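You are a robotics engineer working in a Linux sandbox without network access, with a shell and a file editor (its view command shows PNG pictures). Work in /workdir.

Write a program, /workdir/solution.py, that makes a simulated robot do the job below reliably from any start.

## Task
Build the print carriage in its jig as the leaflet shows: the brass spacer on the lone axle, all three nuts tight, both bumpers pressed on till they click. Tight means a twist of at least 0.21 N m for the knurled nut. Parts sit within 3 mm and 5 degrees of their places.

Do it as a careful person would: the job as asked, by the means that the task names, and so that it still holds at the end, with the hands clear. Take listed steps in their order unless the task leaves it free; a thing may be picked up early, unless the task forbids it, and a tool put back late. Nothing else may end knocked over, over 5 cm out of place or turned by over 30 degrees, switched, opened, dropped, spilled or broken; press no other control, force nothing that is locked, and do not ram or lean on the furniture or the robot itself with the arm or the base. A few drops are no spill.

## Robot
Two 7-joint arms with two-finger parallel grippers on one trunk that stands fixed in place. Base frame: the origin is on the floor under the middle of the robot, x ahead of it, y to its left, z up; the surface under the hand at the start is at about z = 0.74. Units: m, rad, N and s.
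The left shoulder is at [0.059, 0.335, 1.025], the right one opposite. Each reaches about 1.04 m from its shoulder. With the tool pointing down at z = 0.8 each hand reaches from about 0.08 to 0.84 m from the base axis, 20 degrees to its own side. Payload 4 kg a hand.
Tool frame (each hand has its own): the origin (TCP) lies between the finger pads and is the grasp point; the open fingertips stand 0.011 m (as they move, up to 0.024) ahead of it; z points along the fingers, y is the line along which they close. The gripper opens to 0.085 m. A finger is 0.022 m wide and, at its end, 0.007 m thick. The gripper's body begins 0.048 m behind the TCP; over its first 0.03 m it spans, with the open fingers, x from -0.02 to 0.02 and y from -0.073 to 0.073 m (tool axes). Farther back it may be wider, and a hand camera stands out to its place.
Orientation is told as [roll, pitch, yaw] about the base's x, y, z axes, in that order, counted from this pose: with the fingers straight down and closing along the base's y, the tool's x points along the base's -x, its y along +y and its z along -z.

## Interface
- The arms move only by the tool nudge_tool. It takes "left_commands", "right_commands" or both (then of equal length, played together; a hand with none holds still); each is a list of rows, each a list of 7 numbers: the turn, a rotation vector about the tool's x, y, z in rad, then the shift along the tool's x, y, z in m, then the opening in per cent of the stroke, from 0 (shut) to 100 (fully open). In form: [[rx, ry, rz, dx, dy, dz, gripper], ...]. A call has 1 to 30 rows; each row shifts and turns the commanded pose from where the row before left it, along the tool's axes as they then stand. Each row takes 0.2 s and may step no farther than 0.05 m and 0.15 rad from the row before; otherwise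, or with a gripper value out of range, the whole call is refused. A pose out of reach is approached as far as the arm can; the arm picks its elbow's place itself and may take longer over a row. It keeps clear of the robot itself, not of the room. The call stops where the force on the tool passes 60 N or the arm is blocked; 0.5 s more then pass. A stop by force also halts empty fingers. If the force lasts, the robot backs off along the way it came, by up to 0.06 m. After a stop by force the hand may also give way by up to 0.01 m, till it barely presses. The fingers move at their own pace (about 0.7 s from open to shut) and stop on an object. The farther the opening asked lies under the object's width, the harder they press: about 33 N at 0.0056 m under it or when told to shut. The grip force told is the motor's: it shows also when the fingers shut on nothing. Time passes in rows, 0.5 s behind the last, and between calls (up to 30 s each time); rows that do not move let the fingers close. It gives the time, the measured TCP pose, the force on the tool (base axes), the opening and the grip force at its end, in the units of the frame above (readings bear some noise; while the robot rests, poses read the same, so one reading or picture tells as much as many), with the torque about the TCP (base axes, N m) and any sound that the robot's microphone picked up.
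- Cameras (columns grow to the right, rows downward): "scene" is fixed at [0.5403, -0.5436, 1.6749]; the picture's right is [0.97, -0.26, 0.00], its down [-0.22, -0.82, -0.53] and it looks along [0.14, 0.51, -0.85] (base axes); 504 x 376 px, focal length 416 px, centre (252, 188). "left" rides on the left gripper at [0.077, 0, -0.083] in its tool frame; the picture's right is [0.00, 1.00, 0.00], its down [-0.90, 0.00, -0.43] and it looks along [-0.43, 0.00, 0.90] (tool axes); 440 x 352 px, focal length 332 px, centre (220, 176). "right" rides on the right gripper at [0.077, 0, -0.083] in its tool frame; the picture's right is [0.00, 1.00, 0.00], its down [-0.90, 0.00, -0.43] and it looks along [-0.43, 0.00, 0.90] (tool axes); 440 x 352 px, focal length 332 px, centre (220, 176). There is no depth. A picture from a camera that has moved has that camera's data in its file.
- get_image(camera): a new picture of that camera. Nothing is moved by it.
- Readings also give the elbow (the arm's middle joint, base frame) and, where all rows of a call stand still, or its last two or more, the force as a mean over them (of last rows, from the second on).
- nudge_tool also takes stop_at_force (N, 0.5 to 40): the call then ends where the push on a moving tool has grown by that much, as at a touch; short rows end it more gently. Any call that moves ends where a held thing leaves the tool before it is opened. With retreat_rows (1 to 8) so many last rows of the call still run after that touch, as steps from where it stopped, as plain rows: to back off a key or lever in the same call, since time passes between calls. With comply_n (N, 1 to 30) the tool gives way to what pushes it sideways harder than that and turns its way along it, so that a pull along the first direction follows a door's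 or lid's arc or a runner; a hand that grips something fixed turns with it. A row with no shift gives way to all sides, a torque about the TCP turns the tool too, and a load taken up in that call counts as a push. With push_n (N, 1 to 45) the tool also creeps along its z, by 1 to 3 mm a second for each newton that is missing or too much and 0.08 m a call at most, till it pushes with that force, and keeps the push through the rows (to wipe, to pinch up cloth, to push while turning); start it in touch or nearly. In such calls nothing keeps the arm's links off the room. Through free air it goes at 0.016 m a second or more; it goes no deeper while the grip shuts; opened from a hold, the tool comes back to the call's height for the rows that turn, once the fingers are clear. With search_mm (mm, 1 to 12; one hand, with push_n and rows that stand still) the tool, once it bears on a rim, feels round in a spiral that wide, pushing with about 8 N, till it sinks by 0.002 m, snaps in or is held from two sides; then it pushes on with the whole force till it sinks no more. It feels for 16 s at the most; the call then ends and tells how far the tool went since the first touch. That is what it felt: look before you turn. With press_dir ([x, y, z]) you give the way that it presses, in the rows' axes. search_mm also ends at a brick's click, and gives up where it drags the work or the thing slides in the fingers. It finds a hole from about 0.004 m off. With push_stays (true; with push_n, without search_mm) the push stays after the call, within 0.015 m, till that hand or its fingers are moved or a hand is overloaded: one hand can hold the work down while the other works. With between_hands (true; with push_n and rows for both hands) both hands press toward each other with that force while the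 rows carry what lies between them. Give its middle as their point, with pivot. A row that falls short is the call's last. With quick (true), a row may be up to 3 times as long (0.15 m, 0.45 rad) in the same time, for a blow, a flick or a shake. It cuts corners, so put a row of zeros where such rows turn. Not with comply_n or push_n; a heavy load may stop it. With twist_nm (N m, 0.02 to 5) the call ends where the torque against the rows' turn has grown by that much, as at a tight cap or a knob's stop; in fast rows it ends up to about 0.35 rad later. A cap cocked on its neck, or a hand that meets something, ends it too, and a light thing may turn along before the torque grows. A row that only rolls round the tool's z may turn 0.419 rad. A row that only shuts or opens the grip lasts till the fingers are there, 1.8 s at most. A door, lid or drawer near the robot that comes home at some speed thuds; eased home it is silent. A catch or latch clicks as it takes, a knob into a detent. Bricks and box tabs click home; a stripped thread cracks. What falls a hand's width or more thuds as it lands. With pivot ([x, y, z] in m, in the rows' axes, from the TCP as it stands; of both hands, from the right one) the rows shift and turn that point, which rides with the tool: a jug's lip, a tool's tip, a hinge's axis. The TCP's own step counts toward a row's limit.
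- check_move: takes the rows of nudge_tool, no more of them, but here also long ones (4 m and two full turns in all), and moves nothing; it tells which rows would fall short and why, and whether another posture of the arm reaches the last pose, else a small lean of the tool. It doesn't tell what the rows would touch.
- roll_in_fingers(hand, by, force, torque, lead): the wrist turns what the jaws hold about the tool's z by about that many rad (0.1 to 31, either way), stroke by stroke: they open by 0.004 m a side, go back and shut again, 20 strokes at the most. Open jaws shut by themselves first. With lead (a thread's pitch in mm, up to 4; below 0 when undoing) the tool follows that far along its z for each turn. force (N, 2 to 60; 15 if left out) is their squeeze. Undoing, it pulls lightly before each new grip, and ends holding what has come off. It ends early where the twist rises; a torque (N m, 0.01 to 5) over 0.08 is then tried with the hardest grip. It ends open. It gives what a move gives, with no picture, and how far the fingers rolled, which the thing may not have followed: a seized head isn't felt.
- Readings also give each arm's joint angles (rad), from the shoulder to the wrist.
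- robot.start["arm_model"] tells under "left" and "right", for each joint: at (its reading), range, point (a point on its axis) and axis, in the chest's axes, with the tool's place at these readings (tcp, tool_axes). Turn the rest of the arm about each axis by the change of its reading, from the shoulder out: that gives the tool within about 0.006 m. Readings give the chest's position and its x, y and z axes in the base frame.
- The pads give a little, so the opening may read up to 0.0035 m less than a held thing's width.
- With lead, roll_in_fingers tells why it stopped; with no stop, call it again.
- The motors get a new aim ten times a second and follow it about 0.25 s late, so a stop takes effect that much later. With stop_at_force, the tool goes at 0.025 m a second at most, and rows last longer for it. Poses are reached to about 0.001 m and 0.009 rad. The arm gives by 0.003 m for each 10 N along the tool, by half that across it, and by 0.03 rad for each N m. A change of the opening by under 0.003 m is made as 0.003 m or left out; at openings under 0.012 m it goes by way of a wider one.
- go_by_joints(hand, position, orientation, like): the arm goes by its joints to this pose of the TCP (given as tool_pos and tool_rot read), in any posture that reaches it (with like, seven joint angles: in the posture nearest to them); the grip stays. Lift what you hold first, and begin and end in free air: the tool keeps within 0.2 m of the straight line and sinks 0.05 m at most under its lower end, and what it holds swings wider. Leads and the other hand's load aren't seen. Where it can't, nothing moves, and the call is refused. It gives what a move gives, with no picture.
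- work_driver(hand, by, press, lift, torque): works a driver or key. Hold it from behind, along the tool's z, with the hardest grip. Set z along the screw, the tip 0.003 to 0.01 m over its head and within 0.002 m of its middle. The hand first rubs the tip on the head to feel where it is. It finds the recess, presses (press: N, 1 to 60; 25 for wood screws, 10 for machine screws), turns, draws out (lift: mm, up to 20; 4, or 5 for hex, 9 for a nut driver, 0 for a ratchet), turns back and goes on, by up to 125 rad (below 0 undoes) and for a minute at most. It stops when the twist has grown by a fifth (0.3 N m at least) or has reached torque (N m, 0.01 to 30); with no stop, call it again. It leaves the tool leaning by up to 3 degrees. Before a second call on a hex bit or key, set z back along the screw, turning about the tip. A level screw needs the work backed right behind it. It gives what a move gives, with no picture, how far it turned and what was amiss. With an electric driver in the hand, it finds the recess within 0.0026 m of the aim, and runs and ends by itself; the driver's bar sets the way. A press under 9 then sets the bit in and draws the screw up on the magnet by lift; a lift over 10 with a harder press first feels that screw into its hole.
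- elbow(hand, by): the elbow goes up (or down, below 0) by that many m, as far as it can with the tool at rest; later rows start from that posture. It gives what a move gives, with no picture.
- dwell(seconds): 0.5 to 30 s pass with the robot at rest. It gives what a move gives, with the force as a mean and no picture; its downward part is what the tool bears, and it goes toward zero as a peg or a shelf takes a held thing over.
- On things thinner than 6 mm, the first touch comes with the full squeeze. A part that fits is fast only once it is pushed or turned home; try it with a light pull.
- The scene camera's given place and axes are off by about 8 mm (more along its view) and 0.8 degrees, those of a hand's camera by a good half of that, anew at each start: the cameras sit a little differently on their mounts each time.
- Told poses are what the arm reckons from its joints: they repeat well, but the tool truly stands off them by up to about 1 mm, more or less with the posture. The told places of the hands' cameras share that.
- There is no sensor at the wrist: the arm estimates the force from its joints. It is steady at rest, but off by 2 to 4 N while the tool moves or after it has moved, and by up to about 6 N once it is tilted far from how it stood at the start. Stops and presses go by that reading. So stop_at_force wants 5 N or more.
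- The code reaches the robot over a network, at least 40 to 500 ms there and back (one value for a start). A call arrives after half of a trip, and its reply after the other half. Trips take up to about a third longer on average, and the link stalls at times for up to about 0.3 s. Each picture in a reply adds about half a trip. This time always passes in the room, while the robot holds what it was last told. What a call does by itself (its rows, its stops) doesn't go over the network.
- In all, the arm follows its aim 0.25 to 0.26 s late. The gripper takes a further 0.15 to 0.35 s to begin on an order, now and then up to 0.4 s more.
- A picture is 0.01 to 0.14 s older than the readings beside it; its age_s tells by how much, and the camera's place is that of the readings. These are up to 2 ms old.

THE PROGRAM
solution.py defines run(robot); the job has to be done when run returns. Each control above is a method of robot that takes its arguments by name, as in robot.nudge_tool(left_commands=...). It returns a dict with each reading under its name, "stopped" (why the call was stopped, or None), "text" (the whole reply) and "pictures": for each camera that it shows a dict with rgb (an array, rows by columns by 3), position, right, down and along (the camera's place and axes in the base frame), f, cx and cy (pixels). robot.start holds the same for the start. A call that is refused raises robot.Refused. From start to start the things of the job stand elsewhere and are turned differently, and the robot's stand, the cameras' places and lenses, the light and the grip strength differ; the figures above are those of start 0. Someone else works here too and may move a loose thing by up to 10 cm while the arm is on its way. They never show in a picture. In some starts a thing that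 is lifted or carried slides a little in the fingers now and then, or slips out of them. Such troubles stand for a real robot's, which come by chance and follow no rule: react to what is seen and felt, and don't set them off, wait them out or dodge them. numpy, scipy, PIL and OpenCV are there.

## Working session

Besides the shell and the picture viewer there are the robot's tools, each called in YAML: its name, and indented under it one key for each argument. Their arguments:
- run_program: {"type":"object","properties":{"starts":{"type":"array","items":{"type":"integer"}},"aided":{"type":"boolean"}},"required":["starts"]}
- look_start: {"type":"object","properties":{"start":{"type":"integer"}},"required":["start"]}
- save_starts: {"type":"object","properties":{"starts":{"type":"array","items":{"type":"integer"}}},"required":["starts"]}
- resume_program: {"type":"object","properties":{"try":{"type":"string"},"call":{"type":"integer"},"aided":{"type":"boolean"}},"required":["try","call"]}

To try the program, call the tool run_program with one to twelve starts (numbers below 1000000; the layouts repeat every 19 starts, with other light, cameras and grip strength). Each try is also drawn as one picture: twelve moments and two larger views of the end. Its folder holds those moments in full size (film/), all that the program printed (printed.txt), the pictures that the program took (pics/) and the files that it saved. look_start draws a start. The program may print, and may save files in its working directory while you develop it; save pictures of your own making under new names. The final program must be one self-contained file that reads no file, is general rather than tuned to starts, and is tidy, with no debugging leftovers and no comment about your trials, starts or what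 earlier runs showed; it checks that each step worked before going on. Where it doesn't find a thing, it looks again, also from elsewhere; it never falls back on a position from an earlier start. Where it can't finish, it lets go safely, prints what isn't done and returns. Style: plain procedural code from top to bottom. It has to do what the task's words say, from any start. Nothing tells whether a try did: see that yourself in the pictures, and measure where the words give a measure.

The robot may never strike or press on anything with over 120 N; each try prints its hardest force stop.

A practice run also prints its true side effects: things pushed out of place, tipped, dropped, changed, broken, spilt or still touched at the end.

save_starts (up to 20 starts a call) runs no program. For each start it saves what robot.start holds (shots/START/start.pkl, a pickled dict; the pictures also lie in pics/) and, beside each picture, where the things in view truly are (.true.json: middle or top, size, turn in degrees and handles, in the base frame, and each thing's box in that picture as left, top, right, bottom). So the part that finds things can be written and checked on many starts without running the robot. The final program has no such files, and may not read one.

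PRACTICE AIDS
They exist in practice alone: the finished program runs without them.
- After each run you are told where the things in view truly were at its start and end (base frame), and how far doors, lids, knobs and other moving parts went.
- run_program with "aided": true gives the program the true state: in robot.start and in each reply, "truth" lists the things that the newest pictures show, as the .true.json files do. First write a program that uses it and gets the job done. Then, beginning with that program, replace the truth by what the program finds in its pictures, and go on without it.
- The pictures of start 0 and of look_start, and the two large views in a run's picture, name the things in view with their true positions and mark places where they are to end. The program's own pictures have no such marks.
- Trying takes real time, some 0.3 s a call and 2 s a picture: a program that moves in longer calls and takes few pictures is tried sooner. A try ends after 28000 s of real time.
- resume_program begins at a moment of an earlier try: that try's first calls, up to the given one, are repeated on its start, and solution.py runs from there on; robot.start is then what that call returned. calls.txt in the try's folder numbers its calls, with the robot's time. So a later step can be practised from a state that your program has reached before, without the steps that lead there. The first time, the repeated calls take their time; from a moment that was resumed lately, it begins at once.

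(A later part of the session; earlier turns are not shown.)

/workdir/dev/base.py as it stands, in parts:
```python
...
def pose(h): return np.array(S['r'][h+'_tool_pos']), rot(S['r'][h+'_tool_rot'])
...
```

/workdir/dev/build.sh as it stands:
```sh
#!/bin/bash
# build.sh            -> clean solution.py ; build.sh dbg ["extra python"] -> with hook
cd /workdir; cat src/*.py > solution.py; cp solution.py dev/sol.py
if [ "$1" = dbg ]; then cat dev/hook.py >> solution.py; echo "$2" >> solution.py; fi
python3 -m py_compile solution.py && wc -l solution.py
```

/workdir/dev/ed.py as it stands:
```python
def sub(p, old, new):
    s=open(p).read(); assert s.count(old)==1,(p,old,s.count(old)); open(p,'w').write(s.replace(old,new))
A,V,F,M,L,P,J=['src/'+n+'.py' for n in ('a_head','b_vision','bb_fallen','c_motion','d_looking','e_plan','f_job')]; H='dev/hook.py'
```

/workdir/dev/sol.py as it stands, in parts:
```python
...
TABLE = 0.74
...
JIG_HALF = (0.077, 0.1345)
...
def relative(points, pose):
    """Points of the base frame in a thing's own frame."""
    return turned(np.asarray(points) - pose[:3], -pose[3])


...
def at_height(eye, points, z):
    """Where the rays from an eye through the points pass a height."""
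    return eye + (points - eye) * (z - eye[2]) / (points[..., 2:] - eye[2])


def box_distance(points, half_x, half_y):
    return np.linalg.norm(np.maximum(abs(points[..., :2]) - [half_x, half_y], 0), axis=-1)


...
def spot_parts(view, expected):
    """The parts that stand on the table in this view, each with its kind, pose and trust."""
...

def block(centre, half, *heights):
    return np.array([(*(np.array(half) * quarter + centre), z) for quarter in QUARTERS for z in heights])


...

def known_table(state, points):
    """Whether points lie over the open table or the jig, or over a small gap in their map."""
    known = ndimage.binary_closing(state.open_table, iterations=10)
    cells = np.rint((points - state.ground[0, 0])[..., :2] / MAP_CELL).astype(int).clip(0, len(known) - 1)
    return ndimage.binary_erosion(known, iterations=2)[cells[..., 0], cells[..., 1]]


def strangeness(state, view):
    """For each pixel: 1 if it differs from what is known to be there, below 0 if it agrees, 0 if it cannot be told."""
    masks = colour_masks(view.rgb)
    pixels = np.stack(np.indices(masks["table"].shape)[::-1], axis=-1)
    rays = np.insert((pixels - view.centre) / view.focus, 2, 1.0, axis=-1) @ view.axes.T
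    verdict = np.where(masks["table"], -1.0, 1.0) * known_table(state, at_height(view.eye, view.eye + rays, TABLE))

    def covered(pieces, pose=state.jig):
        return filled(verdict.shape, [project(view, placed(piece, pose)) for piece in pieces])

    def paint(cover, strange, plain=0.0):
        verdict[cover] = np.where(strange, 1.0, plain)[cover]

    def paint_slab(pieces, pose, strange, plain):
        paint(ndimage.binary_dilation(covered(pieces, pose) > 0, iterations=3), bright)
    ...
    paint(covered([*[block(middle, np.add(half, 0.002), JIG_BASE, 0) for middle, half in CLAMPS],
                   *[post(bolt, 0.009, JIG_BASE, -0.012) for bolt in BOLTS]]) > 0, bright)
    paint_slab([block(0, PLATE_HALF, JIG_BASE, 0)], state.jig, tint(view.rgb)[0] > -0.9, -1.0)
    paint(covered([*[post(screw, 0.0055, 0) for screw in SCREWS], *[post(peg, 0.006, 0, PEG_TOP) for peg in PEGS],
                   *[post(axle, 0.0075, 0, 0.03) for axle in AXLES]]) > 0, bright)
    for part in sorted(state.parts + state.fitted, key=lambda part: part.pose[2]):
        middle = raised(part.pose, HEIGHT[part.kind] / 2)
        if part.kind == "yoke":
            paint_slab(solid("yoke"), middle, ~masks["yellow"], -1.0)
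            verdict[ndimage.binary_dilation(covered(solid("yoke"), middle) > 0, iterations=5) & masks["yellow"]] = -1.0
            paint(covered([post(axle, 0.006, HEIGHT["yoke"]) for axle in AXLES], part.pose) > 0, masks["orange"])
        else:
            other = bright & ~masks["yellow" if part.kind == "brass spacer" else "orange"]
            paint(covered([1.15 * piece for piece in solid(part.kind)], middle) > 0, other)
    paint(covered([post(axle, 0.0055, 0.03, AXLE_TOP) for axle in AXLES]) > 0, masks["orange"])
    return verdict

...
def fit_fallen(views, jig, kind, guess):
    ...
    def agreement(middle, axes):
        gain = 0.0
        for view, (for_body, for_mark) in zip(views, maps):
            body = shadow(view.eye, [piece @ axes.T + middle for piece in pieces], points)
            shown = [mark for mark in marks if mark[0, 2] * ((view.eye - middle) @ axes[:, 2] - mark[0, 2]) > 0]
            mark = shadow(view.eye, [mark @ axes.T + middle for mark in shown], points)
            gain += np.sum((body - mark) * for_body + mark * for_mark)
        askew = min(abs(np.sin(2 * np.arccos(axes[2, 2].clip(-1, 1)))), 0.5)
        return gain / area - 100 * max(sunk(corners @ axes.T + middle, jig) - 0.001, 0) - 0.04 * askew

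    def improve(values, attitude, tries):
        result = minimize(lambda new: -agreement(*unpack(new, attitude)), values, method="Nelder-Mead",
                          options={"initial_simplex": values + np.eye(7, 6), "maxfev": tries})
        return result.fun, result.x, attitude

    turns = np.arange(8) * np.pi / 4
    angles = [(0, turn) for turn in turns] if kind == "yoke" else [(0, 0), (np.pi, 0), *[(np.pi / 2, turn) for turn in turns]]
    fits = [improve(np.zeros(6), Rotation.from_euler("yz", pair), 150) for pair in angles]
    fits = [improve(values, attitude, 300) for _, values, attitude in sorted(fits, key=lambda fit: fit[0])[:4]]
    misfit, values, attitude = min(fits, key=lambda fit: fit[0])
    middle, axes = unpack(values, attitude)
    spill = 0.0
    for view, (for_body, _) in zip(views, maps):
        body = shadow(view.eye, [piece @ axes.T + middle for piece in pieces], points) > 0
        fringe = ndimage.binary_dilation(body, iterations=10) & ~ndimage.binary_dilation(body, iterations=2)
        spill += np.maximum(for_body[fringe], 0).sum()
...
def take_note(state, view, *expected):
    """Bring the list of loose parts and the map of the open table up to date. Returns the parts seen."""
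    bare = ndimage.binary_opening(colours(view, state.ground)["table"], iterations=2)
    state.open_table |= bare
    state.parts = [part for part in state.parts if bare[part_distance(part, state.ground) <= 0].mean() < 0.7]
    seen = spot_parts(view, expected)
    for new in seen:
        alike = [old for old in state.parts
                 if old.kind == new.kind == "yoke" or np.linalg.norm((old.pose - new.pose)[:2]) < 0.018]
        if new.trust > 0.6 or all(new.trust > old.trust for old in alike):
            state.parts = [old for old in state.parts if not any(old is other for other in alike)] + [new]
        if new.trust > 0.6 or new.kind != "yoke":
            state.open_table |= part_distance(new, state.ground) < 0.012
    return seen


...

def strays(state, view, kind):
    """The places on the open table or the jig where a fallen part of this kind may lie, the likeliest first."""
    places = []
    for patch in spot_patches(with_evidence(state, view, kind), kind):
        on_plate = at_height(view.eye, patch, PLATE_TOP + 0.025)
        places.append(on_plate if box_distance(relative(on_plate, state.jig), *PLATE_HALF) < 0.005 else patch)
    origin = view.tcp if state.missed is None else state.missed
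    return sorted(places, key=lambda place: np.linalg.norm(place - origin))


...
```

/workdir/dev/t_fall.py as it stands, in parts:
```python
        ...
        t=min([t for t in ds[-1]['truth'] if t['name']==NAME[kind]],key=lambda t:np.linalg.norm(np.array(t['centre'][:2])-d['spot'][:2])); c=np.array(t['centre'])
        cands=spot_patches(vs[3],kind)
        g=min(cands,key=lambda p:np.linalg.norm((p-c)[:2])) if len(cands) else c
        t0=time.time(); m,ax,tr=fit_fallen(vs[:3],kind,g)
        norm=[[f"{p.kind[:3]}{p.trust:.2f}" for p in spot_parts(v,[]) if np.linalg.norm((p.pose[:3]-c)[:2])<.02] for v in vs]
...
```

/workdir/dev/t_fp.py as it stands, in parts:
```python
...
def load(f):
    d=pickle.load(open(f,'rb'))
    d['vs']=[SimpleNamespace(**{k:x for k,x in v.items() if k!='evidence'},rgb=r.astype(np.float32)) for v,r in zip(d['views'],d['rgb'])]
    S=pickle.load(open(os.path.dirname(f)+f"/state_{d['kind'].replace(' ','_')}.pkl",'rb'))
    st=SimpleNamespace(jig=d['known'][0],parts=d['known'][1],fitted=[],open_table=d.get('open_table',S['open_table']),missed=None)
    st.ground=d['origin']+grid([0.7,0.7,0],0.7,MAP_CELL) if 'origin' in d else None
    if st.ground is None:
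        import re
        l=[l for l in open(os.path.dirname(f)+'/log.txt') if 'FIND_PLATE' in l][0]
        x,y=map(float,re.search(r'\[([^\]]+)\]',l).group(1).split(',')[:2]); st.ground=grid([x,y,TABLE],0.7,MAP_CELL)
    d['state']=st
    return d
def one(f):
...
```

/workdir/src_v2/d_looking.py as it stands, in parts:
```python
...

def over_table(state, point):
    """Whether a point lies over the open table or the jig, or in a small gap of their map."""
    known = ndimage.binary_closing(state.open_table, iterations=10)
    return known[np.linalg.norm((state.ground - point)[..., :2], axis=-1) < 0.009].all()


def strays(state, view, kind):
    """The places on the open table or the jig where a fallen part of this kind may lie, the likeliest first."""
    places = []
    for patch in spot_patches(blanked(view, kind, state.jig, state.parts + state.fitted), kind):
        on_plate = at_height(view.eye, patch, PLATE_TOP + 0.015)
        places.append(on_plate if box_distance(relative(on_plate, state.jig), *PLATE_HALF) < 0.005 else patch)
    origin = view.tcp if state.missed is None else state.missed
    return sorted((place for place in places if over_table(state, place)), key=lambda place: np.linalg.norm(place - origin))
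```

View /tmp/m.png

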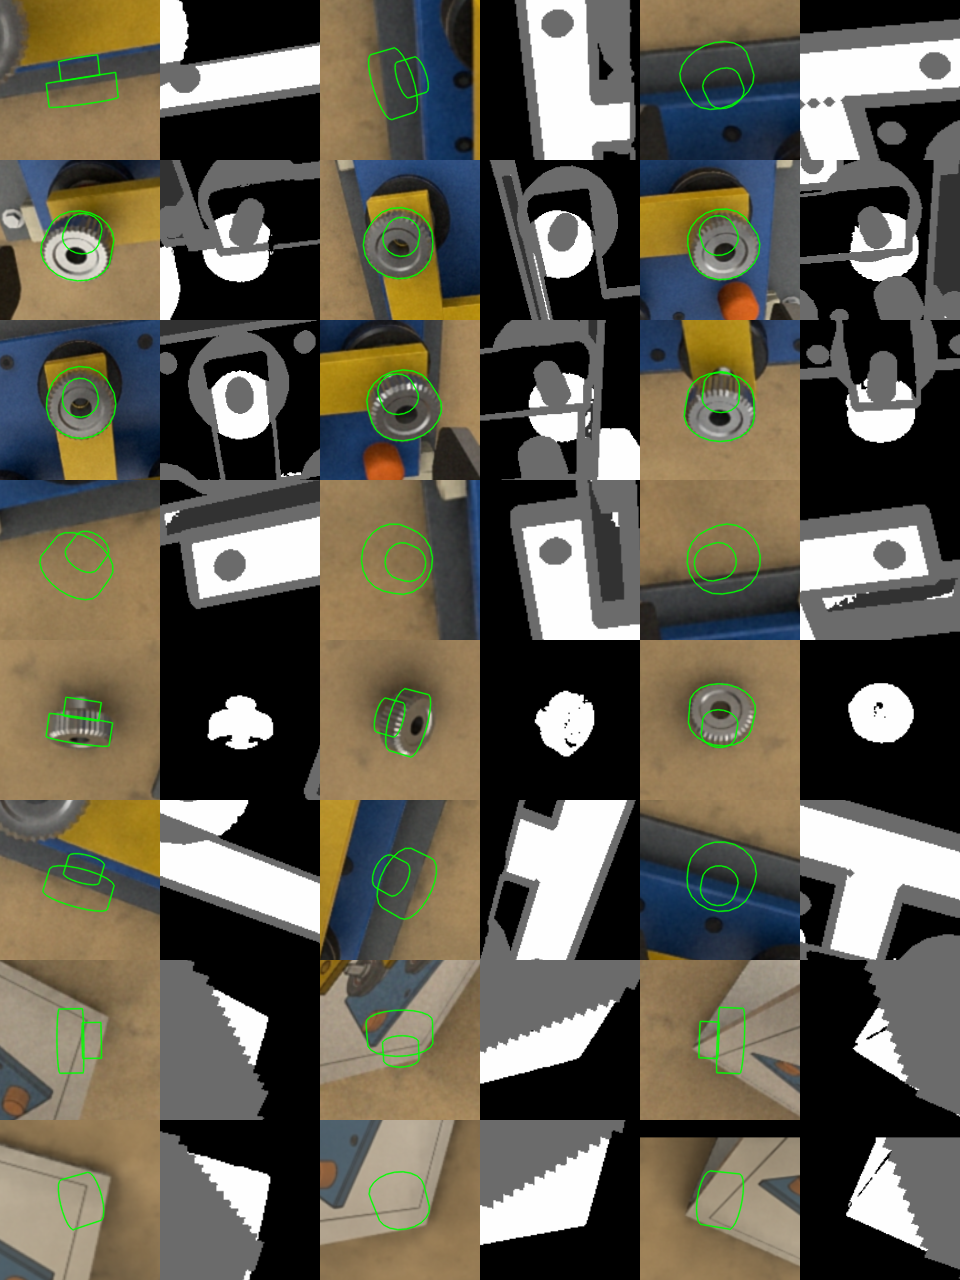

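```bash
cd /workdir; python3 - <<'EOF'
import sys; sys.path.insert(0,'dev')
from ed import *
s=open(F).read()
a=s.index("def known_table("); b=s.index("def strangeness(")
s=s[:a]+s[b:]
open(F,'w').write(s)
sub(F,'''    pixels = np.stack(np.indices(masks["table"].shape)[::-1], axis=-1)
    rays = np.insert((pixels - view.centre) / view.focus, 2, 1.0, axis=-1) @ view.axes.T
    verdict = np.where(masks["table"], -1.0, 1.0) * known_table(state, at_height(view.eye, view.eye + rays, TABLE))
''','''    verdict = np.where(masks["table"], -1.0, 1.0)
''')
sub(F,'''middle, ~masks["yellow"], -1.0)''','''middle, ~masks["yellow"] & ~masks["table"], -1.0)''')
sub(F,'''        askew = min(abs(np.sin(2 * np.arccos(axes[2, 2].clip(-1, 1)))), 0.5)
''','''        askew = min(0.25, *abs(np.arccos(axes[2, 2].clip(-1, 1)) - resting_tilts(kind)))
''')
sub(F,"- 0.04 * askew","- 0.08 * askew")
sub(F,'''    turns = np.arange(8) * np.pi / 4
    angles = [(0, turn) for turn in turns] if kind == "yoke" else [(0, 0), (np.pi, 0), *[(np.pi / 2, turn) for turn in turns]]
''','''    angles = [(tilt, turn) for tilt in resting_tilts(kind)
              for turn in np.arange(8 if kind == "yoke" or np.sin(tilt) > 0.1 else 1) * np.pi / 4]
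''')
sub(F,'''def block(''','''def resting_tilts(kind):
    """The tilts at which a part comes to rest on the level. A nut may also lie on the rims of its hub and head."""
    return np.radians({"yoke": [0], "nut": [0, 48, 90, 180]}.get(kind, [0, 90, 180]))


def block(''')
sub(L,'''def strays(''','''def over_table(state, point):
    """Whether a point lies over the open table or the jig, or in a small gap of their map."""
    known = ndimage.binary_closing(state.open_table, iterations=10)
    return known[np.linalg.norm((state.ground - point)[..., :2], axis=-1) < 0.009].all()


def strays(''')
sub(L,"return sorted(places, key","return sorted((place for place in places if over_table(state, place)), key")
sub(L,'''    seen = spot_parts(view, expected)
''','''    seen = [part for part in spot_parts(view, expected) if box_distance(relative(part.pose[:3], state.jig), *JIG_HALF) > 0
            and not (part.kind == "yoke" and any(other.kind == "yoke" for other in state.fitted))]
''')
sub('dev/t_fp.py',"    d['state']=st\n","    if d['kind']=='nut': st.parts=[p for p in st.parts if p.kind!='yoke' or p.pose[2]>.76]\n    d['state']=st\n")
EOF
dev/build.sh; export OMP_NUM_THREADS=1; python3 dev/t_fp.py $(ls -v runs/018_start55/fallen_* | tail -34) runs/018_start56/fallen_{2,4,5,6,7}.pkl runs/018_start49/fallen_{5,6}.pkl runs/018_start50/fallen_{2,4}.pkl | awk '{printf "%s%s", $0, (NR%2? " | " : "\n")}'; sed -i 's/cands=spot_patches(vs\[3\],kind)/st=SimpleNamespace(jig=np.array([2,2,.764,0]),parts=[],fitted=[]); vs=[with_evidence(st,v,kind) for v in vs]; cands=spot_patches(vs[3],kind)/; s/fit_fallen(vs\[:3\],kind,g)/fit_fallen(vs[:3],st.jig,kind,g)/' dev/t_fall.py; python3 dev/t_fall.py runs/014_start{2,14}/data.pkl | cut -c1-95
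```

```text
1431 solution.py
018:55:6    nut    [113, -126, 23] tilt 90 trust -0.00 [] | 018:55:7    nut    [33, -55, 59] tilt 90 trust 0.25 [([-1, 4, 2], 0)]
018:55:8    nut    [312, 797, -15] tilt 0 trust 0.00 [] | 018:55:9    nut    [32, -59, 66] tilt 49 trust 0.11 [([-2, 0, 9], 0)]
018:55:10   nut    [229, -85, 30] tilt 180 trust 0.10 [] | 018:55:11   nut    [34, -58, 55] tilt 0 trust 0.27 [([1, 0, -2], 0)]
018:55:12   nut    [83, -52, 7] tilt 90 trust -0.00 [] | 018:55:13   nut    [-37, 0, 55] tilt 2 trust 0.27 [([0, 1, -2], 0)]
018:55:14   nut    [91, -27, -11] tilt 48 trust -0.00 [] | 018:55:15   nut    [34, -58, 55] tilt 0 trust 0.25 [([1, 0, -2], 0)]
018:55:16   nut    [194, -95, 40] tilt 180 trust 0.08 [] | 018:55:17   nut    [226, -109, 28] tilt 180 trust 0.09 []
018:55:18   nut    [258, -139, 20] tilt 48 trust 0.79 [] | 018:55:19   nut    [275, -141, 23] tilt 48 trust 0.84 []
018:55:20   nut    [-37, 0, 55] tilt 0 trust 0.29 [([0, 1, -2], 0)] | 018:55:21   nut    [-177, 58, 66] tilt nan trust 0.00 []
018:55:22   nut    [312, 242, 9] tilt 28 trust 0.55 [] | 018:55:23   nut    [-37, 0, 55] tilt 0 trust 0.27 [([0, 0, -2], 0)]
018:55:24   nut    [31, -58, 65] tilt 48 trust 0.14 [([-2, 0, 8], 0)] | 018:55:25   nut    [228, -102, 27] tilt 180 trust 0.09 []
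018:55:26   nut    [42, -179, -12] tilt 68 trust 0.50 [([0, 0, 0], 48)] | 018:55:27   nut    [33, -58, 53] tilt 2 trust 0.20 [([0, 1, -3], 0)]
018:55:28   nut    [73, 34, -5] tilt 90 trust -0.02 [] | 018:55:29   nut    [-37, 0, 55] tilt 0 trust 0.30 [([0, 1, -2], 0)]
018:55:30   nut    [33, -58, 54] tilt 0 trust 0.25 [([0, 1, -2], 0)] | 018:55:31   nut    [33, -58, 54] tilt 0 trust 0.22 [([0, 1, -2], 0)]
018:55:32   nut    [-130, -13, 4] tilt 0 trust 0.00 [] | 018:55:33   nut    [33, -62, 67] tilt 48 trust 0.08 [([0, -3, 11], 0)]
018:55:34   nut    [33, -58, 54] tilt 4 trust 0.21 [([0, 1, -2], 0)] | 018:55:35   nut    [33, -58, 54] tilt 1 trust 0.20 [([0, 1, -2], 0)]
018:55:36   nut    [211, -63, 44] tilt 90 trust 0.08 [] | 018:55:37   nut    [-37, 0, 55] tilt 1 trust 0.34 [([0, 0, -2], 0)]
018:55:38   nut    [-37, 1, 55] tilt 3 trust 0.29 [([0, 1, -2], 0)] | 018:55:39   nut    [-39, 3, 59] tilt 90 trust 0.23 [([-2, 3, 2], 0)]
018:56:2    round  [29, 112, -13] tilt 1 trust 0.49 [([1, 0, -1], 0)] | 018:56:4    round  [-226, 15, 84] tilt 156 trust 0.64 []
018:56:5    round  [248, 258, 4] tilt 143 trust 0.32 [] | 018:56:6    round  [-226, 14, 84] tilt 22 trust 0.65 []
018:56:7    round  [309, 799, -15] tilt 0 trust 0.00 [] | 018:49:5    nut    [4, -181, -16] tilt 180 trust 0.54 []
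018:49:6    nut    [-10, -189, -16] tilt 180 trust 0.54 [([0, 0, -1], 180)] | 018:50:2    wheel  [-256, 40, 51] tilt 153 trust 1.54 []
018:50:4    wheel  [311, 802, -15] tilt 0 trust 0.00 [] | nut2           n3 g[-2. -0.] err[-0.5  2.9  1.8] tilt 48/180 dir -99/124.0 trust 0.50 2.6s ['-'
bumper1        n4 g[-1.  0.] err[-1.3  0.3 -0.2] tilt 88/90 dir -86/-174.0 trust 0.93 1.9s ['-'
bumper2        n16 g[-1.  0.] err[-0.8 -0.4 -1. ] tilt 180/180 dir -159/135.0 trust 1.07 2.1s [
round spacer1  n4 g[1. 0.] err[ 0.8  0.4 -0.2] tilt 86/90 dir 101/7.0 trust 0.50 1.9s ['-', '-'
brass spacer1  n9 g[-0. -0.] err[-0.  -0.6 -1.1] tilt 91/90 dir -95/175.0 trust 0.62 2.0s ['-',
nut1           n3 g[ 3. -2.] err[ 0.7 -0.3 -0.6] tilt 90/90 dir -77/17.0 trust 0.38 2.6s ['-', 
bumper1        n6 g[-0.  0.] err[ 0.1 -1.  -0.6] tilt 90/90 dir -84/-175.0 trust 0.87 2.1s ['-'
bumper2        n4 g[ 2. -0.] err[ 0.7 -0.2 -0.7] tilt 180/180 dir -179/94.0 trust 1.04 2.0s ['-
round spacer1  n7 g[-1.  0.] err[-0.8  0.4 -0.2] tilt 94/90 dir -90/-4.0 trust 0.47 2.0s ['-', 
brass spacer1  n16 g[-0. -1.] err[-0.2  0.2 -1. ] tilt 88/90 dir 97/-174.0 trust 0.61 2.1s ['-'/workdir/dev/t_fp.py:24: RuntimeWarning: invalid value encountered in arccos
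  line=f"{f[5:-4].replace('_start',':').replace('/fallen_',':'):11s} {kind[:6]:6s} {(1000*relative(m,d['state'].jig)).round().astype(int).tolist()} tilt {np.degrees(np.arccos(ax[2,2])):.0f} trust {tr:.2f} "+str([((1000*(m-t['centre'])).round().astype(int).tolist(),t['tilt']) for t in T[:1]])
```

```bash
cd /workdir; wc -l src/*.py; cat dev/build.sh; cat dev/ed.py
```

```text
   87 src/a_head.py
  362 src/b_vision.py
  181 src/bb_fallen.py
  171 src/c_motion.py
  115 src/d_looking.py
  179 src/e_plan.py
  336 src/f_job.py
 1431 total
#!/bin/bash
# build.sh            -> clean solution.py ; build.sh dbg ["extra python"] -> with hook
cd /workdir; cat src/*.py > solution.py; cp solution.py dev/sol.py
if [ "$1" = dbg ]; then cat dev/hook.py >> solution.py; echo "$2" >> solution.py; fi
python3 -m py_compile solution.py && wc -l solution.py
def sub(p, old, new):
    s=open(p).read(); assert s.count(old)==1,(p,old,s.count(old)); open(p,'w').write(s.replace(old,new))
A,V,F,M,L,P,J=['src/'+n+'.py' for n in ('a_head','b_vision','bb_fallen','c_motion','d_looking','e_plan','f_job')]; H='dev/hook.py'
```

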